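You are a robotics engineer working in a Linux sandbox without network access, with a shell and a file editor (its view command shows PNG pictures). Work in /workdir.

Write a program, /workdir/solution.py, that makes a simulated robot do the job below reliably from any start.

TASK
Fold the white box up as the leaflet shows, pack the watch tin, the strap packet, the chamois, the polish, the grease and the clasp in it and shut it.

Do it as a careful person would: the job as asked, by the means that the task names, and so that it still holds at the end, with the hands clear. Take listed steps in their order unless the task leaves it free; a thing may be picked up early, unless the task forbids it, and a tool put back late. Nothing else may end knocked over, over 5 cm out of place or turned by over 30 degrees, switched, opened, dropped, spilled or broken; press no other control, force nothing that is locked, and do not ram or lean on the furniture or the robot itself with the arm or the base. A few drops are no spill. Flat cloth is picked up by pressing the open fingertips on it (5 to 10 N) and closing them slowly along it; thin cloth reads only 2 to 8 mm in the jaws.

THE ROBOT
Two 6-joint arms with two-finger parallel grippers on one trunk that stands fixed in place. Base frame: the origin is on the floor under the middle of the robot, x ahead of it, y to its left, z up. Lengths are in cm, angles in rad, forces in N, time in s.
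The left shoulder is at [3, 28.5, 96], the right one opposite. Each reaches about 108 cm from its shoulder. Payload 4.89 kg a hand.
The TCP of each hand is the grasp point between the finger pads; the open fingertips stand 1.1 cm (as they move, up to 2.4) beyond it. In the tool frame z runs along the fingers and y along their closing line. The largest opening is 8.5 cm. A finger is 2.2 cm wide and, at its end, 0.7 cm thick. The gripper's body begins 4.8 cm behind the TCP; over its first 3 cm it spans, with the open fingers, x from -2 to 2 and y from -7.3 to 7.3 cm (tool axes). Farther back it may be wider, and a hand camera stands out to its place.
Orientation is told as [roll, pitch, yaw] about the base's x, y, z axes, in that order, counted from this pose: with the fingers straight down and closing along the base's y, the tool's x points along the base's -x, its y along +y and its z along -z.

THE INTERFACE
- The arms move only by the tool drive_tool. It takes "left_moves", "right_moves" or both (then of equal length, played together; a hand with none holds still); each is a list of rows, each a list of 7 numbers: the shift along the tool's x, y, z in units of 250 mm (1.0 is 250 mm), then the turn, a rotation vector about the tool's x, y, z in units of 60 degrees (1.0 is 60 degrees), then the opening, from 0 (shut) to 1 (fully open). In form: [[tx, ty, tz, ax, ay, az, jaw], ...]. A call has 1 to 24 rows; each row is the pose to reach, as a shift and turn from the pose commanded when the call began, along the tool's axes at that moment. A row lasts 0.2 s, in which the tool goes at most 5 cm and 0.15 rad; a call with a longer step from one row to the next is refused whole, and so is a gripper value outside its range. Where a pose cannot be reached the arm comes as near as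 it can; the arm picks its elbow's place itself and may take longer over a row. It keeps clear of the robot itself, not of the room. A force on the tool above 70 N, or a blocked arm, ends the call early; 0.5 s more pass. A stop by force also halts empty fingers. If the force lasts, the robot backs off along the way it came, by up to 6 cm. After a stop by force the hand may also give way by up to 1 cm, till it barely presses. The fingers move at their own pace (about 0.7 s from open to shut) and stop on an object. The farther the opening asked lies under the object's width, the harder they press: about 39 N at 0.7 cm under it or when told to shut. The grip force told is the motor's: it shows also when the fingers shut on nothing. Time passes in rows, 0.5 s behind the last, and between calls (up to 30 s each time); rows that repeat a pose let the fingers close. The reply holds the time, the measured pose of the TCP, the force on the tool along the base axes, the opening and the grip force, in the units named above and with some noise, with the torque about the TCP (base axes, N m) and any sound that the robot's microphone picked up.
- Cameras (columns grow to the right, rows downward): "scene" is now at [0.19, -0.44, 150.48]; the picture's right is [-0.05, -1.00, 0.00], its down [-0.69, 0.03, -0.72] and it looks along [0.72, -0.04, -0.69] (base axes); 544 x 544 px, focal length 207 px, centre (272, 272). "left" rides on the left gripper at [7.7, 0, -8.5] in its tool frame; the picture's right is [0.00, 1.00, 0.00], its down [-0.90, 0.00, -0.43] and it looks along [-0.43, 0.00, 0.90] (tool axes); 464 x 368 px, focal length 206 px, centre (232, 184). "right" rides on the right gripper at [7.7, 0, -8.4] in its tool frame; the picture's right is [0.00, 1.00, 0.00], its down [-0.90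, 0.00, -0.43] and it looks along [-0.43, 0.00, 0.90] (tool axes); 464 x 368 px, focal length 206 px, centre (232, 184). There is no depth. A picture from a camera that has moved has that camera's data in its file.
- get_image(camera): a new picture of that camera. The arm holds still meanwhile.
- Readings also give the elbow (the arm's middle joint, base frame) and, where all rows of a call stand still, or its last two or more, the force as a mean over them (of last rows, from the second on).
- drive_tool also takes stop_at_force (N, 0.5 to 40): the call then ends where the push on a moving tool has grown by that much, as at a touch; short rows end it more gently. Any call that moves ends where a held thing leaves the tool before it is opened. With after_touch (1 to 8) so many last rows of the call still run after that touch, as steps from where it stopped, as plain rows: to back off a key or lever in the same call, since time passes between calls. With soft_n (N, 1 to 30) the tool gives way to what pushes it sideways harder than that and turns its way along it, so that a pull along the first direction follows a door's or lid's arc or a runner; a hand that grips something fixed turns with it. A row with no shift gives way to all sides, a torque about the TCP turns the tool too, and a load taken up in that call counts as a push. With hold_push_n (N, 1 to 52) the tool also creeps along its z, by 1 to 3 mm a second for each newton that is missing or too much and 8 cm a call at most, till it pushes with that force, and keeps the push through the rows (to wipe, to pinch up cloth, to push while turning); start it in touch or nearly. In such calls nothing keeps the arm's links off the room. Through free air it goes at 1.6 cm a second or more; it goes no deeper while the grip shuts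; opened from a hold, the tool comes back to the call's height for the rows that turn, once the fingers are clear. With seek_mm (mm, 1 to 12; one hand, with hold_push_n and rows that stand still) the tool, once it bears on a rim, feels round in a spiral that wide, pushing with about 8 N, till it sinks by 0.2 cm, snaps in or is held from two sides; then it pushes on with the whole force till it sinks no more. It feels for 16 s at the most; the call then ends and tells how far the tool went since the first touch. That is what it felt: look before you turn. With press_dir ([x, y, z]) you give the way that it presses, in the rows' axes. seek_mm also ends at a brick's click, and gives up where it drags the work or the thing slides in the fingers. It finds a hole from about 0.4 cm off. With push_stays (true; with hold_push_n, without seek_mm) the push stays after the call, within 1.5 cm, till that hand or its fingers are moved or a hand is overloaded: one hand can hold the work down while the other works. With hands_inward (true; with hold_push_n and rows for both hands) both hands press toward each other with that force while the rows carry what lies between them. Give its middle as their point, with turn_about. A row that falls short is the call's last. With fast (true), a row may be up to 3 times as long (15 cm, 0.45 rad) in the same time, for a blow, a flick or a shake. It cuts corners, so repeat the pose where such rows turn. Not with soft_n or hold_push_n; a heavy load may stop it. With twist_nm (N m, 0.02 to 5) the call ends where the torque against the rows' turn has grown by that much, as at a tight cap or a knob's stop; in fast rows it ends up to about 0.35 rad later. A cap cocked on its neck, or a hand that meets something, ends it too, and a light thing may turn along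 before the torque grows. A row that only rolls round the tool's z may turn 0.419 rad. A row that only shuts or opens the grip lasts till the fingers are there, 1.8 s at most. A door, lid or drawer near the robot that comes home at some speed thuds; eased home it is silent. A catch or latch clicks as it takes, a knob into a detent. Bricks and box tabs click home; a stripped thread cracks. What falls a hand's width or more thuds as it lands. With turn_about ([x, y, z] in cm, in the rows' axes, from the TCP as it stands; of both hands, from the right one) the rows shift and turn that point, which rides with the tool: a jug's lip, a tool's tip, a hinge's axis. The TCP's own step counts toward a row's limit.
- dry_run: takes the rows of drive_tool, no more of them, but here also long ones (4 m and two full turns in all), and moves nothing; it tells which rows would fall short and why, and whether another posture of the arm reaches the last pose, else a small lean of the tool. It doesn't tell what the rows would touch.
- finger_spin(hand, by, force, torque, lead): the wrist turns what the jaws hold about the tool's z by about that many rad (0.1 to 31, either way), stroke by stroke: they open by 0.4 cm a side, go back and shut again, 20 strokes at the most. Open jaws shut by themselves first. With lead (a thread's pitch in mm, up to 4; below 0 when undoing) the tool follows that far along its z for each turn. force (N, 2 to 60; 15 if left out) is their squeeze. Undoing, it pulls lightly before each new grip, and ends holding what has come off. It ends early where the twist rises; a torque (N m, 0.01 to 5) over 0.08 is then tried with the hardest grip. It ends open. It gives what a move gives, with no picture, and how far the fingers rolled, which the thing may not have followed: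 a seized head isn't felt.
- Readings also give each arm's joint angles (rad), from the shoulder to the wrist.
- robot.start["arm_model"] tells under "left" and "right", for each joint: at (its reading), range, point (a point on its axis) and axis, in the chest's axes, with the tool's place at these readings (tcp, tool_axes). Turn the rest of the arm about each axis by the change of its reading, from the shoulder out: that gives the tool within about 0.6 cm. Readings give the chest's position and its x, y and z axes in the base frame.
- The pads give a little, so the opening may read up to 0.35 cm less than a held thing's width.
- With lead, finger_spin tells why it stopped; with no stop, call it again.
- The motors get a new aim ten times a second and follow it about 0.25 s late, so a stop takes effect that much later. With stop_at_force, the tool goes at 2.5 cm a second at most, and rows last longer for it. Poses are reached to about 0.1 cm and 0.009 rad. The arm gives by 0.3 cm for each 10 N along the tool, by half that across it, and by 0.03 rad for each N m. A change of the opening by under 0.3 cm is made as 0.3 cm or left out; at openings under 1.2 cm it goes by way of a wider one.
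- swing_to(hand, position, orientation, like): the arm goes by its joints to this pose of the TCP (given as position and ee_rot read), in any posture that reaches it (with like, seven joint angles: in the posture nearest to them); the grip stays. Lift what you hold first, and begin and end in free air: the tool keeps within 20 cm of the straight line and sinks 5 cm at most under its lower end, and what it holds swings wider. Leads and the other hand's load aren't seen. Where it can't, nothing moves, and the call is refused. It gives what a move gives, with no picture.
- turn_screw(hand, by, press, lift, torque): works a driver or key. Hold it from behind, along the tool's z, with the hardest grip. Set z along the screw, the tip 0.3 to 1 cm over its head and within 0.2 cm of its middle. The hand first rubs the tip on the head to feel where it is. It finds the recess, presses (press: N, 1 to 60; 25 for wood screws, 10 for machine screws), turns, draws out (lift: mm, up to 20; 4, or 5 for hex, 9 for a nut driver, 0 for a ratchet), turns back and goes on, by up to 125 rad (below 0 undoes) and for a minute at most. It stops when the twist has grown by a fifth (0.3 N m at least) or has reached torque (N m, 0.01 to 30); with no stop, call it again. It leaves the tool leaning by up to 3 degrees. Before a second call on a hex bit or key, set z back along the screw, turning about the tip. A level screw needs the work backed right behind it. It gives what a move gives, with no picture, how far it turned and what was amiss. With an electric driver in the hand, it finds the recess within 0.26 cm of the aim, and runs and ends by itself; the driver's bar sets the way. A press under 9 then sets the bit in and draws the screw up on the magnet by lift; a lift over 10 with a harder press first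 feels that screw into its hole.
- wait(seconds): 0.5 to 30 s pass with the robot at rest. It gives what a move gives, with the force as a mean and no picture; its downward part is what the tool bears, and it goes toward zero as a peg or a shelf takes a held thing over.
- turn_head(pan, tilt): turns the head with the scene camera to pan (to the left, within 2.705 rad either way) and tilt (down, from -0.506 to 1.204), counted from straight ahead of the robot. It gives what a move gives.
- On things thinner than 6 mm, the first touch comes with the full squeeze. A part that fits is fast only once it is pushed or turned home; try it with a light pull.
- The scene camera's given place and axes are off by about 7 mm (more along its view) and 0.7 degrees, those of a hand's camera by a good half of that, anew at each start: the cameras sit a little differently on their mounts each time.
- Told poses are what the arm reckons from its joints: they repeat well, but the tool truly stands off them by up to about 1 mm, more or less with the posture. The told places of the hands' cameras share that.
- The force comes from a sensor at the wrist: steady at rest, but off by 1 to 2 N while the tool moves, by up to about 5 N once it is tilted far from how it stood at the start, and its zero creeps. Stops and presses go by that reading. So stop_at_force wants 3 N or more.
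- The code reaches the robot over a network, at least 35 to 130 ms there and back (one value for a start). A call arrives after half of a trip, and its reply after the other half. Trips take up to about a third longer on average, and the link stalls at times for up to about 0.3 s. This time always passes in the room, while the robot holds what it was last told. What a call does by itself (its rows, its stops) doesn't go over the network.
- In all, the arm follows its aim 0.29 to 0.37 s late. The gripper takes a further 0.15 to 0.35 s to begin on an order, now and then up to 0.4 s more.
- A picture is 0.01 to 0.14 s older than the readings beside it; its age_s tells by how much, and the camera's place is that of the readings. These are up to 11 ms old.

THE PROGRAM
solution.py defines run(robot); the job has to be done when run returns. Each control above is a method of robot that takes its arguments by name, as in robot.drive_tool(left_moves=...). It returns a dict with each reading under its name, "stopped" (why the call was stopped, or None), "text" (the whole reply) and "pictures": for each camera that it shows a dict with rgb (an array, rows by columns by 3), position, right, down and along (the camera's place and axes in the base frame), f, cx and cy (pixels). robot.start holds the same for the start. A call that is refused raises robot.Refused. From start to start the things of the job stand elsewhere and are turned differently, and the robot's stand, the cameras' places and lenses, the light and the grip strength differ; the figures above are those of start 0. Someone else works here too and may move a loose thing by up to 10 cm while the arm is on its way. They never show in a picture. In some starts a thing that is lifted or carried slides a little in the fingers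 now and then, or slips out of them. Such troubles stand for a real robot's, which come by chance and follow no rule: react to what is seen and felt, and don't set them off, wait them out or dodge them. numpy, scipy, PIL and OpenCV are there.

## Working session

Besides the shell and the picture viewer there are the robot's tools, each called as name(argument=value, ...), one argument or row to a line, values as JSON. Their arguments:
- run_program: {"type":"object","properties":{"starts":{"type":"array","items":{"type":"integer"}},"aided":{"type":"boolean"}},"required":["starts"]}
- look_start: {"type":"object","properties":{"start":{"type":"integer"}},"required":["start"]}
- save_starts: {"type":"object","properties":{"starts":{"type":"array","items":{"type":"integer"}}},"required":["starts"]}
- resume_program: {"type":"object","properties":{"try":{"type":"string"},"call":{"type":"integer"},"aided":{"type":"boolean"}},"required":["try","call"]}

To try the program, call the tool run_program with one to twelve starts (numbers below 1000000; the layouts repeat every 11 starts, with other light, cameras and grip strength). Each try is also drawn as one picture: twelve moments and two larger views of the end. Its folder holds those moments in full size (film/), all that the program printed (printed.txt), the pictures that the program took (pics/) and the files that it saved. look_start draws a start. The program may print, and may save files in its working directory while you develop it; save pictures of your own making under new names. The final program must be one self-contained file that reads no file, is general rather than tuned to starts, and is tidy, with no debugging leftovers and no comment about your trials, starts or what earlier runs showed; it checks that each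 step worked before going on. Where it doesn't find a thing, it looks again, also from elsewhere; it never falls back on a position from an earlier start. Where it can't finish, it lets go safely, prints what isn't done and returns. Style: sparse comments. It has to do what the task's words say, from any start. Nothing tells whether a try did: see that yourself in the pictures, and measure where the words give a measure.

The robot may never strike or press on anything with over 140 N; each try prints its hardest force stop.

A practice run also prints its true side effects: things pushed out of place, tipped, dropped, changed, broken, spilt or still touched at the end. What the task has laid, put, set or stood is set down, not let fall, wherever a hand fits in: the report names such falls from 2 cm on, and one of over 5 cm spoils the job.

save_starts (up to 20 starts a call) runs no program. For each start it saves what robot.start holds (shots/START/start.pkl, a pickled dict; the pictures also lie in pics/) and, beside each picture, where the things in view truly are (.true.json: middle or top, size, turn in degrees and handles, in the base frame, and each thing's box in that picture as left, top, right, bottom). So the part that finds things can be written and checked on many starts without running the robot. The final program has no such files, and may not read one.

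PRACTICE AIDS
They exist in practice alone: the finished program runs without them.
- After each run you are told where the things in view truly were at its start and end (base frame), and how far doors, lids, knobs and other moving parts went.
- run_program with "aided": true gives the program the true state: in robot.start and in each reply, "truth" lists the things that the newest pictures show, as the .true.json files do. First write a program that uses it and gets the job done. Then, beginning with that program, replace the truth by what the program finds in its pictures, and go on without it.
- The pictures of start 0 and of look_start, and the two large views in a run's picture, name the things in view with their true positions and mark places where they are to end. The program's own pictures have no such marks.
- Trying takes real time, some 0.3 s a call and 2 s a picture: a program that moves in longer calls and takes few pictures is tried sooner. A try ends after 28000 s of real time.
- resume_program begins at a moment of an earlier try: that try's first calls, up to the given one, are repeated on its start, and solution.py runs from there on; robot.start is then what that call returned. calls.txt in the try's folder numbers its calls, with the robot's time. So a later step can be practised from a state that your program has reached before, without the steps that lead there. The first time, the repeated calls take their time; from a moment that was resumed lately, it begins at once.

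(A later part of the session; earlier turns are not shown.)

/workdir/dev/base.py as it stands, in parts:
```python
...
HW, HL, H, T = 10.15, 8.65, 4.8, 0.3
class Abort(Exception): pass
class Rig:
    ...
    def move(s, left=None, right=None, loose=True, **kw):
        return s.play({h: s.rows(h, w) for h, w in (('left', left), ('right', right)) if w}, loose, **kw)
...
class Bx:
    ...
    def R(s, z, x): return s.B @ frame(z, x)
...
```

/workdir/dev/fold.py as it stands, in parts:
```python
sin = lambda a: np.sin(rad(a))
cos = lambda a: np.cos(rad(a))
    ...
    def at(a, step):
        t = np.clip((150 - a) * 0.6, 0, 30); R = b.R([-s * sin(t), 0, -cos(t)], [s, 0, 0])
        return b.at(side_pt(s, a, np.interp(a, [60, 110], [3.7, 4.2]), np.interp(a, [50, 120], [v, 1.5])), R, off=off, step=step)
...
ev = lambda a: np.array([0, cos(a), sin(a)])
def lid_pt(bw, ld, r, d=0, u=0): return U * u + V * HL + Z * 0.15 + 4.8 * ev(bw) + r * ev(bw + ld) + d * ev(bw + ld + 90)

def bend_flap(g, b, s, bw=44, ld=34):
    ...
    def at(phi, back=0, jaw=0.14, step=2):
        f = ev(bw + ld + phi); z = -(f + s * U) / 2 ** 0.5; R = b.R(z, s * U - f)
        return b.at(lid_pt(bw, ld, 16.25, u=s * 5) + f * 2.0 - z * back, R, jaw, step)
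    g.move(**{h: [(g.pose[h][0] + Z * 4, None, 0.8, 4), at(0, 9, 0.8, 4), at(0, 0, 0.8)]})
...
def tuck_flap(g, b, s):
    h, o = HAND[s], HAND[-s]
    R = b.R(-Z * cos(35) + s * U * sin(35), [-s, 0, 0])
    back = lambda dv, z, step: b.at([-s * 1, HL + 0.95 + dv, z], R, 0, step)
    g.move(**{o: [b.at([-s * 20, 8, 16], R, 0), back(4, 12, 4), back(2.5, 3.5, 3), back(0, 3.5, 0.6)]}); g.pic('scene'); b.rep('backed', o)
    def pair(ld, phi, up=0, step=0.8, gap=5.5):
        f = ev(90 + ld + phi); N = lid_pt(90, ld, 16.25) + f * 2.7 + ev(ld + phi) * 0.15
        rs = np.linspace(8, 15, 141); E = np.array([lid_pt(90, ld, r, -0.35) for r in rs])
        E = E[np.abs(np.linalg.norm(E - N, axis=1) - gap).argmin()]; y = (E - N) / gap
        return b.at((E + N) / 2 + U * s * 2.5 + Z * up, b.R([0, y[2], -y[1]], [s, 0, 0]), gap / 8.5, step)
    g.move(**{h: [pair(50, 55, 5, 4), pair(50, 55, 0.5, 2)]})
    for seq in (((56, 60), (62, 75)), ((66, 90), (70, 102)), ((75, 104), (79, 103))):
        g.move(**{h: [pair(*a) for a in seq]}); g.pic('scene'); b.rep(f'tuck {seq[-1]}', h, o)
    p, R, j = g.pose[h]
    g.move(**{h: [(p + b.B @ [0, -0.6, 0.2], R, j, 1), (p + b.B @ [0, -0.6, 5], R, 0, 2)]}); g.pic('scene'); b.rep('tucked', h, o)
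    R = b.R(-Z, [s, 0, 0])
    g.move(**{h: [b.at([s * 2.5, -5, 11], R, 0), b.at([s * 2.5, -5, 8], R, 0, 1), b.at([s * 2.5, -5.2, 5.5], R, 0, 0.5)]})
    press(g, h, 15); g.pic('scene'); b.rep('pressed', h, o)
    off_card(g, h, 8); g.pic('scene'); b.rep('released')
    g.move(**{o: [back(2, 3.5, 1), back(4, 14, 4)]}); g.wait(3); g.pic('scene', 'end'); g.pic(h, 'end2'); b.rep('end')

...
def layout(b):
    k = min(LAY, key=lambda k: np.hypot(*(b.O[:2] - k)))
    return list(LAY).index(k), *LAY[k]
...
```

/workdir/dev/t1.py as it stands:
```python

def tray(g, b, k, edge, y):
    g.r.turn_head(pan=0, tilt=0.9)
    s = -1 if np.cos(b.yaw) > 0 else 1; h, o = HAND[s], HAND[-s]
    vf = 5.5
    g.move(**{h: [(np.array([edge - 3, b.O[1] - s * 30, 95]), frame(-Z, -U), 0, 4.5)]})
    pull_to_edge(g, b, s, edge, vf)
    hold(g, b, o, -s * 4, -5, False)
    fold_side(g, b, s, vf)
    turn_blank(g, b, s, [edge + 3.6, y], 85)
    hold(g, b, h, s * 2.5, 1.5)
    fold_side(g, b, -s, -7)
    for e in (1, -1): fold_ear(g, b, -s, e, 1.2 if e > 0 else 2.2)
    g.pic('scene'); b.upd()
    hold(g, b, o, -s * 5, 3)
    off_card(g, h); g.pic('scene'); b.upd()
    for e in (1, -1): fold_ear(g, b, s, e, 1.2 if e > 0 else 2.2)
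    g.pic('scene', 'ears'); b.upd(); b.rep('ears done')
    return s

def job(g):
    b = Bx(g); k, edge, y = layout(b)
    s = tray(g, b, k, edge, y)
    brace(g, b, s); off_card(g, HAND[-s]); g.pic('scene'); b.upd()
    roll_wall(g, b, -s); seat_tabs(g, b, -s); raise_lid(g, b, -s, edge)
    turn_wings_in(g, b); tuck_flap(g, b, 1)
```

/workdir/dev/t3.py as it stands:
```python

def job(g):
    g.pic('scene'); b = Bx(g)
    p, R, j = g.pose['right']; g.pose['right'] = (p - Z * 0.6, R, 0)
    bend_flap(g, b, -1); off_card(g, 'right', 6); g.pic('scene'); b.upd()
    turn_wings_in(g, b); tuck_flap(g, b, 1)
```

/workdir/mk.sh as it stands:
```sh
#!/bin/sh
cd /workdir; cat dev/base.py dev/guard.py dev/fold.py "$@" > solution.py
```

```bash
cd /workdir; cat dev/guard.py dev/fake.py; cat tmp/show.py
```

```text
AM = {'left': {'at': [0.22201, 0.49009, 0.0, 1.38754, 1.87623, 1.57132, 0.22131], 'range': [[-2.96706, 2.96706], [-1.65806, 1.95477], [0.0, 0.0], [0.03491, 2.86234], [-1.15192, 4.76475], [-2.96706, 2.96706], [-3.05433, 3.05433]], 'point': [[6.0, 42.0, 0.0], [2.96, 28.54, 0.0], [2.96, 28.54, 0.0], [25.36, 36.91, 37.5], [61.81, 28.68, 25.65], [59.02, 16.29, 25.65], [68.76, 14.1, 15.63]], 'axis': [[0.0, 0.0, -1.0], [0.2202, 0.9755, 0.0], [0.0, 0.0, 0.0], [0.2202, 0.9755, 0.0], [-0.2202, -0.9755, 0.0], [0.9755, -0.2202, -0.0015], [0.0014, -0.0008, 1.0]], 'slides': [False, False, False, False, False, False, False], 'tcp': [68.74, 14.11, 1.43], 'tool_axes': [[-1.0, 0.0007, 0.0014], [0.0007, 1.0, 0.0008], [-0.0014, 0.0008, -1.0]]}, 'right': {'at': [-0.12619, -0.12252, 0.0, 1.91794, 1.79594, 1.57149, -0.12601], 'range': [[-2.96706, 2.96706], [-1.65806, 1.95477], [0.0, 0.0], [0.03491, 2.86234], [-1.15192, 4.76475], [-2.96706, 2.96706], [-3.05433, 3.05433]], 'point': [[6.0, -42.0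, 0.0], [7.74, -28.31, 0.0], [7.74, -28.31, 0.0], [0.93, -40.65, 42.18], [38.84, -45.46, 33.45], [40.44, -32.86, 33.45], [50.37, -34.13, 23.46]], 'axis': [[0.0, 0.0, 1.0], [0.1259, 0.992, 0.0], [0.0, 0.0, 0.0], [0.1259, 0.992, 0.0], [-0.1259, -0.992, 0.0], [-0.992, 0.1259, -0.0006], [0.0005, -0.0008, -1.0]], 'slides': [False, False, False, False, False, False, False], 'tcp': [50.38, -34.14, 9.25], 'tool_axes': [[-1.0, 0.0002, -0.0005], [0.0002, 1.0, -0.0008], [0.0005, -0.0008, -1.0]]}}
IDX = [0, 1, 3, 4, 5, 6]
class Chain:
    def __init__(s, m, chest):
        s.a = np.array([m['axis'][k] for k in IDX], float); s.a /= np.linalg.norm(s.a, axis=1)[:, None]
        s.p = np.array([m['point'][k] for k in IDX], float) + chest
        s.q0 = np.array([m['at'][k] for k in IDX]); s.lo, s.hi = np.array([m['range'][k] for k in IDX]).T
        s.tcp = np.array(m['tcp']) + chest; s.R = Rot.from_matrix(np.array(m['tool_axes']).T).as_matrix()
    def fk(s, q):
        Qs = Rot.from_rotvec(s.a * (q - s.q0)[:, None]).as_matrix()
        R = np.eye(3); t = np.zeros(3); pts = []; axs = []
        for a, p, Q in zip(s.a, s.p, Qs):
            pts.append(R @ p + t); axs.append(R @ a)
            t = R @ (p - Q @ p) + t; R = R @ Q
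        return R @ s.tcp + t, R @ s.R, np.array(pts), np.array(axs)
    def ik(s, p, R, q):
        for it in range(40):
            P, Q, pts, axs = s.fk(q)
            e = np.r_[p - P, 30 * Rot.from_matrix(R @ Q.T).as_rotvec()]
            if np.linalg.norm(e) < 0.03: break
            J = np.vstack([np.cross(axs, P - pts).T, 30 * axs.T])
            dq = np.linalg.solve(J.T @ J + 0.5 * np.eye(6), J.T @ e)
            q = np.clip(q + dq * min(1, 0.3 / np.abs(dq).max()), s.lo, s.hi)
        return q, np.linalg.norm(e)
    def balls(s, q, jaw):
        P, R, pts, axs = s.fk(q); out = []
        def seg(a, b, r, n): out.extend([*(a + (b - a) * f), r] for f in np.linspace(0, 1, n))
        w3 = P - R[:, 2] * 24.2; side = (pts[4] - pts[3]) / np.linalg.norm(pts[4] - pts[3]); d = (w3 - pts[4]) / 10
        seg(pts[2] - side * 3, pts[2] + side * 15, 6.3, 4); seg(pts[2], pts[3], 4.3, 9)
        seg(pts[3] - side * 2, pts[4], 4.2, 5); seg(pts[4] - d * 2.5, w3, 4.2, 5)
        seg(w3 - R[:, 2] * 2.5, P - R[:, 2] * 10.5, 4.0, 6)
        seg(P + R @ [7.7, 0, -10], P + R @ [4, 0, -12], 3.0, 2)
        g = 4.27 * jaw
        for k in (-1, 1):
            seg(P + R @ [0, k * (g + 0.2), reach(jaw) - 0.8], P + R @ [0, k * (g + 0.4), reach(jaw) - 4], 1.1, 4)
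            seg(P + R @ [0, k * (g + 1.6), reach(jaw) - 5.3], P + R @ [0, k * (4.2 + 1.2 * jaw), -6.6], 1.9, 3)
        seg(P + R @ [0, -3, -7], P + R @ [0, 3, -7], 2.1, 3)
        return np.array(out)

class Guard:
    def __init__(s, robot):
        s.r = robot; s.start = robot.start; s.last = robot.start; s.fake = getattr(type(robot), 'fake', False); s.n = 0; s.least = 99
        s.c = {h: Chain(s.start.get('arm_model', AM)[h], np.array(s.start['chest position'])) for h in ('left', 'right')}
    def __getattr__(s, k):
        def f(**kw):
            r = getattr(s.r, k)(**kw)
            if 'left_position' in r: s.last = r
            return r
        return f
    def drive_tool(s, **kw):
        if s.c:
            q = {h: np.array(s.last[h + '_joint angles'])[IDX] for h in s.c}; jaw = {h: s.last[h + '_finger_gap'] / 8.5 for h in s.c}
            base = {h: (np.array(s.last[h + '_position']), rpy2R(s.last[h + '_ee_rot'])) for h in s.c}
            n = len(kw.get('left_moves') or kw['right_moves']); worst = (99,)
            for i in range(n):
                for h in s.c:
                    if h + '_moves' in kw:
                        row = np.array(kw[h + '_moves'][i]); p, R = base[h]; jaw[h] = row[6]
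                        old = q[h]
                        q[h], e = s.c[h].ik(p + R @ row[:3] * 25, R @ rv(row[3:6] * np.pi / 3), q[h])
                        if e > 0.5: raise Abort(f'guard: {h} row {i} unreachable {e:.1f} q={q[h]}')
                        if np.abs(q[h] - old).max() > 0.45: print('guard: fast joint', h, i, q[h] - old)
                A, B = (s.c[h].balls(q[h], jaw[h]) for h in s.c)
                D = np.linalg.norm(A[:, None, :3] - B[None, :, :3], axis=2) - A[:, None, 3] - B[None, :, 3]
                k = np.unravel_index(D.argmin(), D.shape); worst = min(worst, (D.min(), i, A[k[0]], B[k[1]]), key=lambda w: w[0])
            s.least = min(s.least, worst[0])
            if worst[0] < 1.5: print('guard: clearance %.1f row %d' % worst[:2], worst[2], worst[3])
            if worst[0] < -0.5 and not s.fake: raise Abort('guard: arms would collide')
            if s.fake: kw['q'] = q
        s.last = s.r.drive_tool(**kw)
        return s.last
import sys, pickle, copy, numpy as np, importlib.util, json, glob
from scipy.spatial.transform import Rotation as Rot
spec=importlib.util.spec_from_file_location('sol','/workdir/solution.py'); sol=importlib.util.module_from_spec(spec); spec.loader.exec_module(sol)
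class Fake:
    fake=True
    def __init__(s,k):
        s.start=pickle.load(open(f'/workdir/shots/{k}/start.pkl','rb'))
        T={}
        for f in glob.glob(f'/workdir/shots/{k}/pics/*.true.json'):
            d=json.load(open(f))
            for t in (d if isinstance(d,list) else d['things']): T[t['name']]=t
        s.start['truth']=list(T.values()); s.s=dict(s.start); s.s.pop('truth'); s.s['text']=''; s.s['stopped']=None; s.calls=0
    def drive_tool(s,q=None,**kw):
        s.s=dict(s.s); s.calls+=1
        for h in ('left','right'):
            if h+'_moves' in kw:
                rows=np.array(kw[h+'_moves']); assert len(rows)<=24
                d=np.diff(np.vstack([np.zeros(3),rows[:,:3]]),axis=0)*25
                assert np.linalg.norm(d,axis=1).max()<=5.001,'long step'
                Rs=Rot.from_rotvec(np.vstack([np.zeros(3),rows[:,3:6]])*np.pi/3)
                assert (Rs[1:]*Rs[:-1].inv()).magnitude().max()<=0.1501,'long turn'
                p=np.array(s.s[h+'_position']); R=sol.rpy2R(s.s[h+'_ee_rot']); row=rows[-1]
                s.s[h+'_position']=list(p+R@row[:3]*25)
                s.s[h+'_ee_rot']=list(Rot.from_matrix(R@sol.rv(row[3:6]*np.pi/3)@sol.R0).as_euler('xyz'))
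                s.s[h+'_finger_gap']=round(row[6]*8.5,2)
                if q: s.s[h+'_joint angles']=list(np.insert(q[h],2,0))
                n=len(rows)
        s.s['t']=round(s.s['t']+0.2*n+0.7,1)
        return s.s
    def wait(s,seconds): s.s['t']+=seconds; return s.s
    def turn_head(s,**kw): return s.s
    def get_image(s,camera): return {'pictures':s.start['pictures']}
import os; os.chdir('/tmp')
for k in sys.argv[1:]:
    f=Fake(int(k)); print('== start',k); sol.run(f); print('t',f.s['t'],'calls',f.calls)
import sys, pickle, numpy as np, cv2
def load(f):
    d=pickle.load(open(f,'rb')); return d[0] if isinstance(d,tuple) else d
if __name__=='__main__':
    out=sys.argv[1]; sc=float(sys.argv[2]); cols=int(sys.argv[3]); rot=int(sys.argv[4])
    ims=[]
    for f in sys.argv[5:]:
        im=load(f)['rgb'] if f.endswith('pkl') else cv2.imread(f)[:,:,::-1]
        if rot: im=im[::-1,::-1]
        im=cv2.resize(np.ascontiguousarray(im),None,fx=sc,fy=sc,interpolation=cv2.INTER_CUBIC)
        cv2.putText(im,f.split('/')[-1],(5,18),0,0.55,(255,0,0),2)
        ims.append(im)
    H=max(i.shape[0] for i in ims); W=max(i.shape[1] for i in ims)
    ims=[np.pad(i,((0,H-i.shape[0]),(0,W-i.shape[1]),(0,0))) for i in ims]
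    while len(ims)%cols: ims.append(np.zeros_like(ims[0]))
    cv2.imwrite(out,np.vstack([np.hstack(ims[i:i+cols]) for i in range(0,len(ims),cols)])[:,:,::-1])
```

```bash
cd /workdir; ls runs | tail -12; ls runs/029_start1 runs/029_start1/film; tail -30 runs/029_start1/printed.txt | cut -c1-260; ls tmp pics
```

```text
018_start1
019_start1
020_start1
021_start1
022_start1
023_start1
024_start1
025_start1
026_start1
027_start1
028_start1
029_start1
runs/029_start1:
calls.txt
film
film.png
lid1.pkl
lid2.pkl
lidup.pkl
pics
printed.txt
solution.py

runs/029_start1/film:
00_154s.png
01_154s.png
02_160s.png
03_164s.png
04_177s.png
05_184s.png
06_191s.png
07_192s.png
08_204s.png
09_209s.png
10_213s.png
11_214s.png
push 30 t=159.4 r[ 0.16 -8.3   1.83] F[ 0.5 -4.4 28. ] gap 0.96 box [64.2, -4.3, 74.1] -90.0  FW=90 IW=108 LBE=89 LFE=90 LS=92 RBE=91 RS=88 WT=71
push 42 t=161.4 r[ 0.22 -8.29  1.7 ] F[-1.4 -6.9 42.1] gap 0.99 box [64.2, -4.3, 74.1] -90.0  FW=90 IW=106 LBE=89 LFE=90 LS=92 RBE=91 RS=88 WT=73
TEXT ['heard: click, click']
push 52 t=163.5 r[ 0.25 -8.28  1.43] F[ 1.1 -8.5 51.2] gap 0.96 box [64.2, -4.3, 74.1] -90.0  FW=90 IW=90 LBE=89 LFE=90 LS=92 RBE=91 RS=89 WT=90
seated t=166.6 box [64.2, -4.3, 74.1] -90.0  FW=89 IW=88 LBE=89 LFE=90 LS=92 RBE=91 RS=89 WT=91
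wall held t=176.8 r[ 1.94 -8.32  1.77] F[0.6 1.7 0.6] gap 0.96 box [64.2, -4.3, 74.1] -90.0  FW=90 IW=90 LBE=89 LFE=90 LS=92 RBE=91 RS=89 WT=91
(left the tool)
tilted t=184.1 r[ 1.98 -8.85  2.28] F[-0.1 -0.6 -1.2] gap 0.96 box [63.8, -4.3, 76.8] -90.0 14 BW=-2? FW=90 IW=90 LBE=89? LFE=90 LS=92 LID=-1? RBE=91 RS=89 WT=90
behind t=185.9 l[-12.28  20.83   4.11] F[ 0.3  1.3 -0.7] box [63.8, -4.4, 76.8] -90.0 15 BW=-2 FW=90 IW=90 LBE=89 LFE=90 LS=92 LID=-1 RBE=91? RS=89 WT=90
lid up t=190.9 r[ 1.94 -1.99  2.19] F[ 0.7 -2.1 -0.5] gap 0.96 l[-11.29  15.94  13.  ] F[-0.1  1.7  0. ] box [70.5, -4.1, 74.8] -90.0 3 BW=-2? FW=90 IW=90 LBE=89 LFE=90 LLW=3 LS=92 LID=9 RBE=91? RS=89 WT=90
relaxed t=194.6 r[ 2.06 -8.3   1.99] F[-0.4 -0.5  3.6] gap 0.96 l[-11.44  24.06   3.23] F[0.2 1.1 0.6] box [70.6, -4.3, 74.4] -90.0 1 BW=-2? FW=90 IW=90 LBE=89 LFE=90 LS=92 RBE=91 RS=89 WT=90
top held t=203.4 r[-2.04 -7.56  5.95] F[ 1.  -0.8 29. ] box [70.5, -4.4, 74.2] -91.0  BW=28 FW=90 IW=88 LBE=89 LFE=90 LS=92 RBE=91? RS=89 WT=92
half t=206.2 l[-11.54   4.71  14.21] F[-0.1  3.6  0.7] r[-2.01 -7.69  5.93] F[ 1.6 -4.8 29.3] box [70.5, -4.4, 74.5] -91.0 2 BW=90? FW=90 IW=85 LBE=90 LFE=90 LLW=4 LS=92 LID=26 RBE=91? RS=90 WT=94
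pre-closed t=208.7 l[-11.51  -0.21   8.58] F[1.  1.3 1.8] r[-2.04 -7.57  5.93] F[ 0.7 -1.6 28.7] box [70.5, -4.4, 74.1] -91.0  BW=90 FW=90 IW=85 LBE=90 LFE=90 LLW=3 LS=92 LID=72 RBE=91 RS=90 WT=94
lid free t=213.0 l[-19.87  17.08  15.  ] F[0.8 0.9 0.6] box [70.5, -4.4, 74.1] -91.0  BW=44 FW=90 IW=84 LBE=89 LFE=90 LLW=2 LS=92 LID=34? RBE=91 RS=90 WT=95
done t=214.2 box [70.5, -4.4, 74.1] -91.0  BW=44? FW=89 IW=84 LBE=89 LFE=90 LLW=2 LS=92 LID=34? RBE=91 RS=90 WT=95
pics:

tmp:
lay.py
m.png
m2.png
mont.py
ortho.py
show.py
top.py
```

View /workdir/runs/029_start1/film.png

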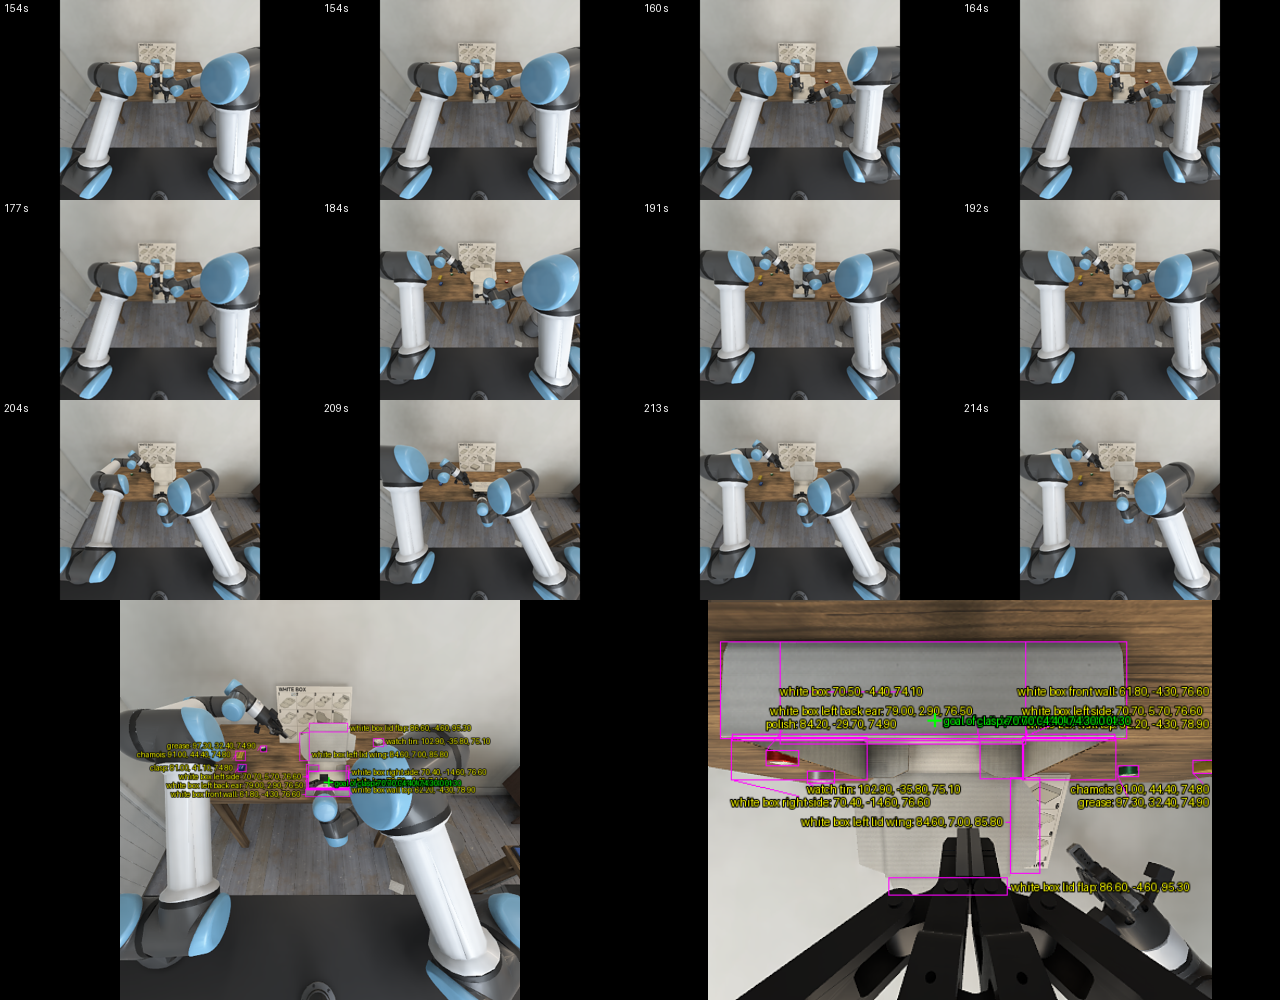

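```bash
cd /workdir; ./mk.sh dev/t1.py; python3 dev/fake.py 1 | tail -22 | cut -c1-200
```

```text
top held t=185.9 r[-2.   -7.58  6.57] F[0. 0. 0.] box [79.3, -3.1, 74.1] -17.0  
half t=188.6 l[-11.5    4.8   14.15] F[0. 0. 0.] r[-2.   -7.58  6.57] F[0. 0. 0.] box [79.3, -3.1, 74.1] -17.0  
pre-closed t=190.1 l[-11.5   -0.13   8.6 ] F[0. 0. 0.] r[-2.   -7.58  6.57] F[0. 0. 0.] box [79.3, -3.1, 74.1] -17.0  
lid free t=193.4 l[-20.  17.  15.] F[0. 0. 0.] box [79.3, -3.1, 74.1] -17.0  
flap held t=197.4 l[-5.   15.9  21.34] F[0. 0. 0.] gap 0.85 box [79.3, -3.1, 74.1] -17.0  
flap bent t=202.9 l[-5.   13.58 18.76] F[0. 0. 0.] gap 0.85 box [79.3, -3.1, 74.1] -17.0  
flap free t=207.2 l[-10.66   9.79  24.5 ] F[0. 0. 0.] gap 2.97 box [79.3, -3.1, 74.1] -17.0  
done t=208.3 box [79.3, -3.1, 74.1] -17.0  
wings held t=216.9 l[-12.1   14.24  13.56] F[0. 0. 0.] r[12.1  14.24 13.56] F[0. 0. 0.] box [79.3, -3.1, 74.1] -17.0  
wings bent t=220.4 l[-9.37  6.3  14.65] F[0. 0. 0.] r[ 9.37  6.3  14.65] F[0. 0. 0.] box [79.3, -3.1, 74.1] -17.0  
back up t=222.5 l[-9.37  1.89 12.87] F[0. 0. 0.] r[ 9.37  1.89 12.87] F[0. 0. 0.] box [79.3, -3.1, 74.1] -17.0  
wings in t=224.8 l[-9.37 -1.26  8.84] F[0. 0. 0.] r[ 9.37 -1.26  8.84] F[0. 0. 0.] box [79.3, -3.1, 74.1] -17.0  
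wings free t=228.8 box [79.3, -3.1, 74.1] -17.0  
backed t=235.6 l[-1.   9.6  3.5] F[0. 0. 0.] box [79.3, -3.1, 74.1] -17.0  
tuck (62, 75) t=242.0 r[ 2.5  -4.91 10.91] F[0. 0. 0.] gap 5.5 l[-1.   9.6  3.5] F[0. 0. 0.] box [79.3, -3.1, 74.1] -17.0  
tuck (70, 102) t=243.5 r[ 2.5  -4.47  8.49] F[0. 0. 0.] gap 5.5 l[-1.   9.6  3.5] F[0. 0. 0.] box [79.3, -3.1, 74.1] -17.0  
tuck (79, 103) t=245.0 r[ 2.5  -4.82  6.39] F[0. 0. 0.] gap 5.5 l[-1.   9.6  3.5] F[0. 0. 0.] box [79.3, -3.1, 74.1] -17.0  
tucked t=246.5 r[ 2.5  -5.26 11.01] F[0. 0. 0.] l[-1.   9.6  3.5] F[0. 0. 0.] box [79.3, -3.1, 74.1] -17.0  
pressed t=251.5 r[ 2.5 -5.2  5.5] F[0. 0. 0.] l[-1.   9.6  3.5] F[0. 0. 0.] box [79.3, -3.1, 74.1] -17.0  
released t=252.6 box [79.3, -3.1, 74.1] -17.0  
ABORT guard: left row 12 unreachable 2.4 q=[ 0.29  1.32  0.3   1.39  1.26 -3.05]
t 252.6 calls 100
```

```bash
cd /workdir; python3 - <<'E'
s=open('dev/fold.py').read()
s=s.replace("""    R = b.R(-Z * cos(35) + s * U * sin(35), [-s, 0, 0])
    back = lambda dv, z, step: b.at([-s * 1, HL + 0.95 + dv, z], R, 0, step)
    g.move(**{o: [b.at([-s * 20, 8, 16], R, 0),""","""    Rb = b.R(-Z * cos(35) + s * U * sin(35), [-s, 0, 0])
    back = lambda dv, z, step: b.at([-s * 1, HL + 0.95 + dv, z], Rb, 0, step)
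    g.move(**{o: [b.at([-s * 20, 8, 16], Rb, 0),""")
open('dev/fold.py','w').write(s)
E
./mk.sh dev/t1.py; python3 dev/fake.py 1 9 2 | grep "^==\|guard\|ABORT\|Error\|^t "; ./mk.sh dev/t3.py
```

```text
== start 1
t 257.3 calls 101
== start 9
t 257.3 calls 101
== start 2
guard: clearance 0.9 row 8 [ 44.43 -18.33 107.67   4.  ] [ 39.36 -20.15 117.52   6.3 ]
guard: clearance 0.6 row 13 [ 68.26  -8.68 101.5    4.2 ] [ 72.44 -16.61 101.52   4.2 ]
guard: clearance 0.6 row 0 [ 68.05  -8.8  102.35   4.2 ] [ 72.44 -16.61 101.52   4.2 ]
guard: clearance 1.2 row 11 [ 66.74 -15.66  95.41   3.  ] [ 72.44 -16.61 101.52   4.2 ]
t 258.7 calls 101
```

resume_program(
  try="029_start1",
  call=115,
  aided=true,
)

```text
start 1: the program ran to its end; ended at 223 s after 5 calls; force stops 0; side effects: post box roll is still touched; post box flap is still touched; picture: runs/030_start1/film.png
truly, at the start (base frame, cm): white box middle [79.3, -3.1, 74.1], turned -17.0 degrees; watch tin middle [102.9, -35.8, 75.1], turned 122.0 degrees; white box inside top [79.4, -2.9, 74.3], turned -17.0 degrees; strap packet middle [63.5, -35.0, 74.9], turned -87.0 degrees; chamois middle [91.0, 44.4, 74.8], turned -1.0 degrees; polish middle [84.2, -29.7, 74.9], turned -79.0 degrees; grease middle [97.3, 32.4, 74.9], turned -74.0 degrees; clasp middle [81.0, 41.1, 74.8], turned 172.0 degrees; white box left lid wing middle [74.6, 21.2, 74.1], turned to 0.0 degrees (shut 90.0, open 0.0); white box left front ear middle [64.1, -10.2, 74.1], turned to -0.0 degrees (shut 90.0, open 0.0); white box inner wall middle [74.5, -18.9, 74.1], turned to -0.0 degrees (shut 90.0, open 0.0); white box left back ear middle [70.5, 11.1, 74.1], turned to 0.0 degrees (shut 90.0, open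 0.0); white box wall top middle [75.3, -16.3, 74.1], turned to -0.0 degrees (shut 90.0, open 0.0); white box front wall middle [76.1, -13.7, 74.1], turned to -0.0 degrees (shut 90.0, open 0.0); white box lid middle [85.6, 17.6, 74.1], turned to 0.0 degrees (shut 90.0, open 0.0); white box lid flap middle [88.5, 27.3, 74.1], turned to 0.0 degrees (shut 90.0, open 0.0)
truly, at the end (base frame, cm): white box middle [70.6, -4.4, 74.1], turned -91.0 degrees; watch tin middle [102.9, -35.8, 75.1], turned 122.0 degrees; white box inside top [70.7, -4.4, 74.3], turned -91.0 degrees; grease middle [97.3, 32.4, 74.9], turned -74.0 degrees; white box wall top middle [62.2, -4.3, 78.9], turned to 94.8 degrees (shut 90.0, open 0.0); white box front wall middle [61.9, -4.3, 76.6], turned to 89.5 degrees (shut 90.0, open 0.0); white box inner wall middle [62.6, -4.3, 76.5], turned to 84.3 degrees (shut 90.0, open 0.0); white box lid flap middle [83.8, -4.5, 93.1], turned to 94.7 degrees (shut 90.0, open 0.0); white box left front ear middle [62.3, 2.9, 76.5], turned to 89.6 degrees (shut 90.0, open 0.0); white box left lid wing middle [84.6, 7.0, 85.3], turned to 1.5 degrees (shut 90.0, open 0.0); white box lid middle [84.5, -4.6, 85.0], turned to 45.7 degrees (shut 90.0, open 0.0); white box left side middle [70.7, 5.7, 76.6], turned to 91.6 degrees (shut 90.0, open 0.0); white box left back ear middle [79.0, 2.9, 76.5], turned to 89.4 degrees (shut 90.0, open 0.0); white box back wall middle [81.2, -4.5, 75.5], turned to 35.0 degrees (shut 90.0, open 0.0); white box right lid wing middle [84.4, -16.1, 85.3], turned to 0.0 degrees (shut 90.0, open 0.0); white box right back ear middle [78.7, -11.9, 76.6], turned to 90.9 degrees (shut 90.0, open 0.0)
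truly, parts that move: white box left lid wing turns from 90 (shut) to 0 (open) degrees: 0 at the start, 0 to 3.5 on the way, 1.5 at the end; white box left front ear turns from 90 (shut) to 0 (open) degrees: -0 at the start, -0 to 90 on the way, 89.6 at the end; white box inner wall turns from 90 (shut) to 0 (open) degrees: -0 at the start, -0 to 111.3 on the way, 84.3 at the end; white box left back ear turns from 90 (shut) to 0 (open) degrees: 0 at the start, 0 to 90.1 on the way, 89.4 at the end; white box wall top turns from 90 (shut) to 0 (open) degrees: -0 at the start, -0 to 94.8 on the way, 94.8 at the end; white box front wall turns from 90 (shut) to 0 (open) degrees: -0 at the start, -0 to 90.5 on the way, 89.5 at the end; white box lid turns from 90 (shut) to 0 (open) degrees: 0 at the start, -1.3 to 71.9 on the way, 45.7 at the end; white box lid flap turns from 90 (shut) to 0 (open) degrees: 0 at the start, 0 to 94.7 on the way, 94.7 at the end
flap held t=217.6 l[-5.02 16.   21.28] F[1.1 1.3 0. ] gap 0.91 box [70.5, -4.4, 74.1] -91.0  BW=44 FW=90 IW=84 LBE=89 LFE=90 LLW=2 LS=92 LID=34 RBE=91 RS=90 WT=95
TEXT ['the left forearm leant on something, up to 45 N']
ABORT stopped in row 24 (left hand): the arm was blocked (forearm on something outside); the commanded pose is now the measured one
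```

View /workdir/runs/030_start1/film.png

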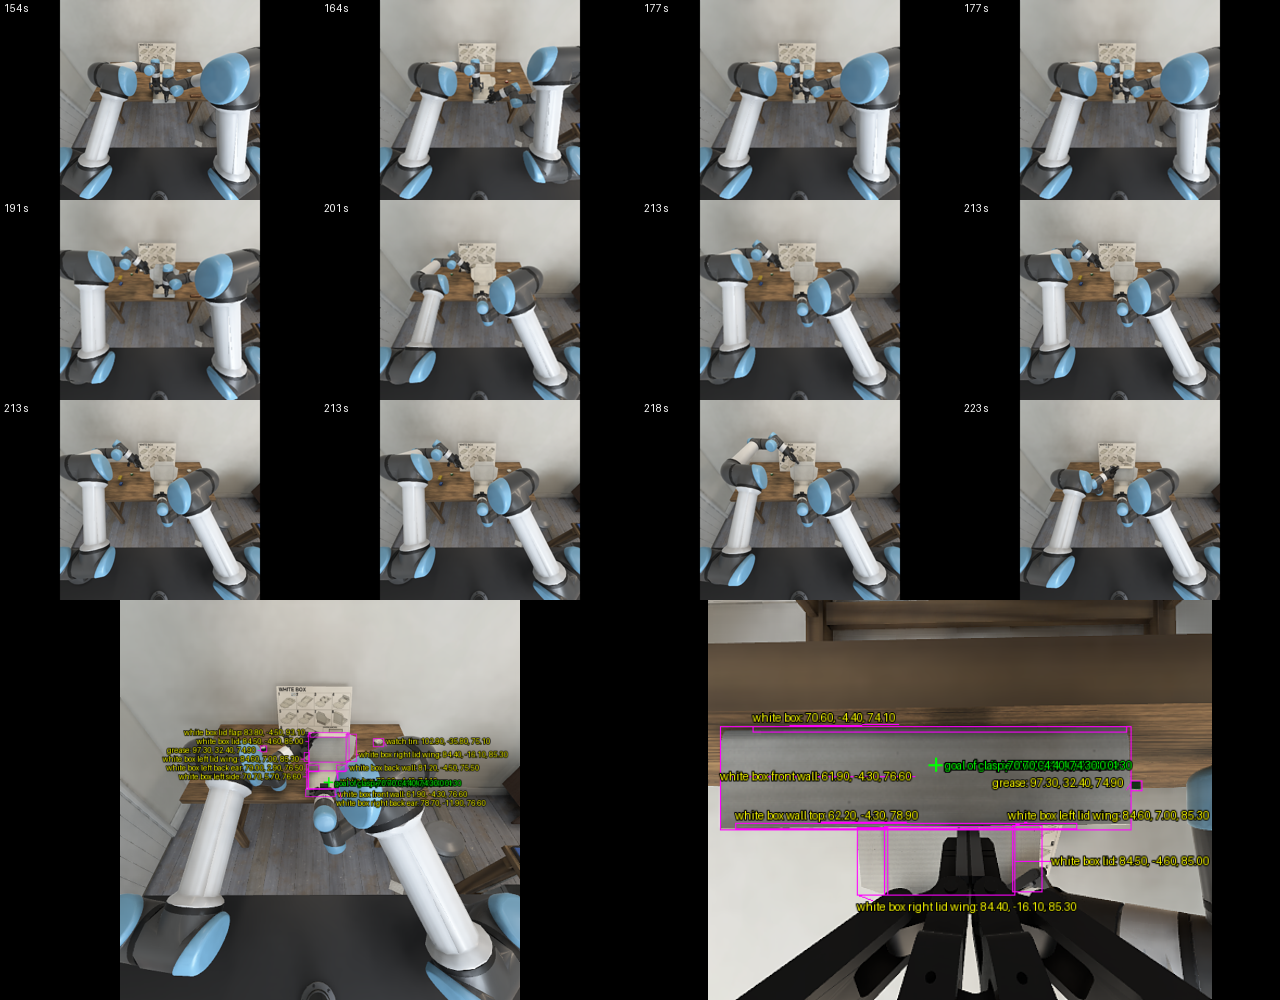

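```bash
cd /workdir; python3 - <<'E'
s=open('dev/guard.py').read()
s=s.replace("s.n = 0; s.least = 99","s.n = 0; s.least = 99; s.edge = 59")
s=s.replace("worst = (99,)","worst = (99,); low = (99,)")
s=s.replace("""                k = np.unravel_index""","""                for C in (A, B):
                    C = C[:31]; d = np.hypot(np.maximum(0, s.edge - C[:, 0]), np.maximum(0, C[:, 2] - 74)) - C[:, 3]
                    low = min(low, (d.min(), i, int(d.argmin()), C[d.argmin()]), key=lambda w: w[0])
                k = np.unravel_index""")
s=s.replace("""            if worst[0] < -0.5""","""            if low[0] < 2.5: print('guard: table %.1f row %d ball %d' % low[:3], low[3])
            if low[0] < 0 and not s.fake: raise Abort('guard: table')
            if worst[0] < -0.5""")
open('dev/guard.py','w').write(s)
s=open('dev/fold.py').read()
s=s.replace("""        f = ev(bw + ld + phi); z = -(f + s * U) / 2 ** 0.5; R = b.R(z, s * U - f)
        return b.at(lid_pt(bw, ld, 16.25, u=s * 5) + f * 2.0 - z * back, R, jaw, step)""","""        k = phi / 120 * 12
        f = ev(bw + ld - 2 * k + phi); z = -(f + s * U) / 2 ** 0.5; R = b.R(z, s * U - f)
        return b.at(lid_pt(bw - k, ld - k, 16.25, u=s * 5) + f * 2.0 - z * back, R, jaw, step)""")
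s=s.replace("    b = Bx(g); k, edge, y = layout(b)","    b = Bx(g); k, edge, y = layout(b); g.r.edge = edge")
open('dev/fold.py','w').write(s)
E
./mk.sh dev/t1.py; python3 dev/fake.py 1 9 | grep -A1 "^==\|guard\|ABORT\|Error\|^t " | cut -c1-100; ./mk.sh dev/t3.py
```

```text
== start 1
pulled t=9.7 r[-0.85  0.74  0.5 ] F[0. 0. 0.] box [79.3, -3.1, 74.1] -17.0  
--
guard: table 1.4 row 11 ball 18 [70.89 20.   79.57  4.2 ]
flap bent t=200.5 l[-5.   20.28 16.05] F[0. 0. 0.] gap 0.85 box [79.3, -3.1, 74.1] -17.0  
--
guard: table 2.3 row 7 ball 29 [ 55.56 -11.66  77.99   3.  ]
wings in t=221.2 l[-9.37 -1.26  8.84] F[0. 0. 0.] r[ 9.37 -1.26  8.84] F[0. 0. 0.] box [79.3, -3.1, 
guard: table 2.4 row 0 ball 29 [55.49  4.93 78.09  3.  ]
wings free t=225.2 box [79.3, -3.1, 74.1] -17.0  
--
t 253.7 calls 101
== start 9
pulled t=8.9 l[0.3 1.1 0.5] F[0. 0. 0.] box [79.4, -11.5, 74.1] 161.0  
--
guard: table 1.4 row 9 ball 29 [59.6  21.13 78.36  3.  ]
side top t=54.5 l[-7.11  1.5   0.88] F[0. 0. 0.] box [79.4, -11.5, 74.1] 161.0  
--
guard: table 1.4 row 11 ball 18 [ 70.66 -31.78  79.59   4.2 ]
flap bent t=200.5 r[ 5.   20.28 16.05] F[0. 0. 0.] gap 0.85 box [79.4, -11.5, 74.1] 161.0  
--
guard: table 2.3 row 7 ball 29 [ 55.56 -15.66  77.99   3.  ]
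wings in t=221.2 l[-9.37 -1.26  8.84] F[0. 0. 0.] r[ 9.37 -1.26  8.84] F[0. 0. 0.] box [79.4, -11.5,
guard: table 2.4 row 0 ball 29 [55.49  0.93 78.09  3.  ]
wings free t=225.2 box [79.4, -11.5, 74.1] 161.0  
--
t 253.7 calls 101
```

```bash
cd /workdir; sed -i 's/k = phi \/ 120 \* 12/k = phi \/ 120 * 17/' dev/fold.py
./mk.sh dev/t1.py; python3 dev/fake.py 1 | grep "^==\|guard\|ABORT\|Error\|^t " | cut -c1-100; ./mk.sh dev/t3.py
```

```text
== start 1
guard: table 2.3 row 7 ball 29 [ 55.56 -11.66  77.99   3.  ]
guard: table 2.4 row 0 ball 29 [55.49  4.93 78.09  3.  ]
t 253.7 calls 101
```

resume_program(
  try="029_start1",
  call=115,
  aided=true,
)

```text
start 1: the program ran to its end; ended at 278 s after 45 calls; force stops 0; side effects: none; picture: runs/031_start1/film.png
truly, at the start (base frame, cm): white box middle [79.3, -3.1, 74.1], turned -17.0 degrees; watch tin middle [102.9, -35.8, 75.1], turned 122.0 degrees; white box inside top [79.4, -2.9, 74.3], turned -17.0 degrees; strap packet middle [63.5, -35.0, 74.9], turned -87.0 degrees; chamois middle [91.0, 44.4, 74.8], turned -1.0 degrees; polish middle [84.2, -29.7, 74.9], turned -79.0 degrees; grease middle [97.3, 32.4, 74.9], turned -74.0 degrees; clasp middle [81.0, 41.1, 74.8], turned 172.0 degrees; white box left lid wing middle [74.6, 21.2, 74.1], turned to 0.0 degrees (shut 90.0, open 0.0); white box left front ear middle [64.1, -10.2, 74.1], turned to -0.0 degrees (shut 90.0, open 0.0); white box inner wall middle [74.5, -18.9, 74.1], turned to -0.0 degrees (shut 90.0, open 0.0); white box left back ear middle [70.5, 11.1, 74.1], turned to 0.0 degrees (shut 90.0, open 0.0); white box wall top middle [75.3, -16.3, 74.1], turned to -0.0 degrees (shut 90.0, open 0.0); white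 box front wall middle [76.1, -13.7, 74.1], turned to -0.0 degrees (shut 90.0, open 0.0); white box lid middle [85.6, 17.6, 74.1], turned to 0.0 degrees (shut 90.0, open 0.0); white box lid flap middle [88.5, 27.3, 74.1], turned to 0.0 degrees (shut 90.0, open 0.0)
truly, at the end (base frame, cm): white box middle [70.5, -4.4, 74.1], turned -91.0 degrees; watch tin middle [102.9, -35.8, 75.1], turned 122.0 degrees; white box inside top [70.7, -4.4, 74.3], turned -91.0 degrees; strap packet middle [63.5, -35.0, 74.9], turned -87.0 degrees; polish middle [84.2, -29.7, 74.9], turned -79.0 degrees; grease middle [97.3, 32.4, 74.9], turned -74.0 degrees; white box lid middle [88.2, -4.6, 82.9], turned to 30.7 degrees (shut 90.0, open 0.0); white box lid flap middle [92.2, -4.7, 91.5], turned to 51.0 degrees (shut 90.0, open 0.0); white box wall top middle [62.2, -4.3, 78.9], turned to 94.7 degrees (shut 90.0, open 0.0); white box inner wall middle [62.6, -4.3, 76.5], turned to 84.4 degrees (shut 90.0, open 0.0); white box front wall middle [61.9, -4.3, 76.6], turned to 89.4 degrees (shut 90.0, open 0.0); white box right front ear middle [62.1, -11.5, 76.6], turned to 89.6 degrees (shut 90.0, open 0.0); white box left lid wing middle [88.4, 7.0, 83.2], turned to 1.5 degrees (shut 90.0, open 0.0); white box right side middle [70.4, -14.5, 76.6], turned to 89.8 degrees (shut 90.0, open 0.0); white box back wall middle [81.4, -4.5, 75.2], turned to 25.0 degrees (shut 90.0, open 0.0); white box left back ear middle [79.0, 2.9, 76.5], turned to 89.4 degrees (shut 90.0, open 0.0)
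truly, parts that move: white box left lid wing turns from 90 (shut) to 0 (open) degrees: 0 at the start, 0 to 1.5 on the way, 1.5 at the end; white box left front ear turns from 90 (shut) to 0 (open) degrees: -0 at the start, -0 to -0 on the way, -0 at the end; white box inner wall turns from 90 (shut) to 0 (open) degrees: -0 at the start, -0 to 84.5 on the way, 84.4 at the end; white box left back ear turns from 90 (shut) to 0 (open) degrees: 0 at the start, 0 to 89.4 on the way, 89.4 at the end; white box wall top turns from 90 (shut) to 0 (open) degrees: -0 at the start, -0 to 94.7 on the way, 94.7 at the end; white box front wall turns from 90 (shut) to 0 (open) degrees: -0 at the start, -0 to 89.7 on the way, 89.4 at the end; white box lid turns from 90 (shut) to 0 (open) degrees: 0 at the start, 0 to 39.9 on the way, 30.7 at the end; white box lid flap turns from 90 (shut) to 0 (open) degrees: 0 at the start, 0 to 102.7 on the way, 51 at the end
 FW=90 IW=84 LBE=89 LLW=2 LS=92 LID=32? LF=51 RBE=91? RS=90 WT=95
wings held t=235.5 l[-12.17  14.2   13.49] F[1.3 0.6 0.1] r[12.04 14.38 13.64] F[-0.4 -0.1  0.5] box [70.5, -4.4, 74.1] -91.0  BW=25 FW=89? IW=84? LBE=89 LLW=2 LS=92 LID=31 LF=51 RBE=91 RS=90 WT=95?
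wings bent t=239.2 l[-9.49  6.33 14.61] F[-1.5  1.3  1. ] r[ 9.32  6.36 14.76] F[ 0.4 -1.3 -0.3] box [70.5, -4.4, 74.1] -91.0  BW=25 FW=89? IW=84? LBE=89 LLW=2 LS=92 LID=31 LF=51 RBE=91 RS=90 WT=95?
back up t=241.4 l[-9.38  1.94 12.8 ] F[-2.2  2.1  1.9] r[ 9.37  1.93 12.98] F[ 0.  -1.9 -0.2] box [70.5, -4.4, 74.1] -91.0  BW=25? FW=89 IW=84 LBE=89 LLW=2 LS=92 LID=31? LF=51? RBE=91 RS=90 WT=95
guard: table 2.2 row 7 ball 29 [55.7   3.43 77.97  3.  ]
wings in t=243.8 l[-9.38 -1.27  8.75] F[-2.8  2.7  3.1] r[ 9.34 -1.18  8.95] F[-0.1 -3.  -0.3] box [70.5, -4.4, 74.1] -91.0  BW=25 FW=89 IW=84 LBE=89 LLW=2 LS=92 LID=31? LF=51? RBE=91 RS=90 WT=95
guard: table 2.3 row 0 ball 29 [55.57  4.75 78.1   3.  ]
wings free t=248.3 box [70.5, -4.4, 74.1] -91.0  BW=25? FW=89 IW=84 LBE=89 LLW=2 LS=92 LID=31? LF=51? RBE=91 RS=90 WT=95
backed t=255.2 l[-1.09  9.66  3.38] F[0.3 1.7 0.2] box [70.5, -4.4, 74.1] -91.0  BW=25 FW=89? IW=84? LBE=89 LLW=2 LS=92 LID=31 LF=51 RBE=91 RS=90 WT=95?
tuck (62, 75) t=261.8 r[ 2.5  -4.86 10.99] F[ 0.  -0.5  1. ] gap 5.47 l[-1.09  9.68  3.39] F[0.6 0.9 0. ] box [70.5, -4.4, 74.1] -91.0  BW=25 FW=89 IW=84 LBE=89 LLW=2 LS=92 LID=31 LF=51? RBE=91 RS=90? WT=95
tuck (70, 102) t=263.4 r[ 2.51 -4.44  8.58] F[ 0.3 -0.8 -0.1] gap 5.47 l[-1.1   9.68  3.38] F[ 0.7  0.6 -0.4] box [70.5, -4.4, 74.1] -91.0  BW=25 FW=89 IW=84 LBE=89 LLW=2? LS=92 LID=31 LF=51? RBE=91 RS=90 WT=95
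tuck (79, 103) t=265.0 r[ 2.56 -4.76  6.52] F[-0.3 -1.2  0.3] gap 5.47 l[-1.09  9.68  3.38] F[ 0.8  0.5 -0.2] box [70.5, -4.4, 74.1] -91.0  BW=25 FW=89 IW=84 LBE=89 LLW=2? LS=92 LID=31 LF=51? RBE=91 RS=90 WT=95
tucked t=266.6 r[ 2.5  -5.21 11.07] F[ 0.5 -1.3 -0.8] l[-1.09  9.68  3.38] F[ 0.8  0.5 -0.1] box [70.5, -4.4, 74.1] -91.0  BW=25 FW=89 IW=84 LBE=89 LLW=2 LS=92 LID=31 LF=51? RBE=91 RS=90? WT=95
pressed t=271.7 r[ 2.5  -5.12  2.31] F[ 0.6 -0.7  0.4] l[-1.09  9.68  3.39] F[ 1.   0.  -0.4] box [70.5, -4.4, 74.1] -91.0  BW=25 FW=89 IW=84 LBE=89 LLW=2? LS=92 LID=31 LF=51? RBE=91 RS=90 WT=95
released t=272.9 box [70.5, -4.4, 74.1] -91.0  BW=25 FW=89 IW=84 LBE=89 LLW=2 LS=92 LID=31 LF=51? RBE=91 RS=90? WT=95
end t=278.3 box [70.5, -4.4, 74.1] -91.0  BW=25 FW=89 IW=84 LBE=89 LLW=2 LS=92? LID=31 LF=51 RBE=91? RFE=90 RS=90 WT=95
```

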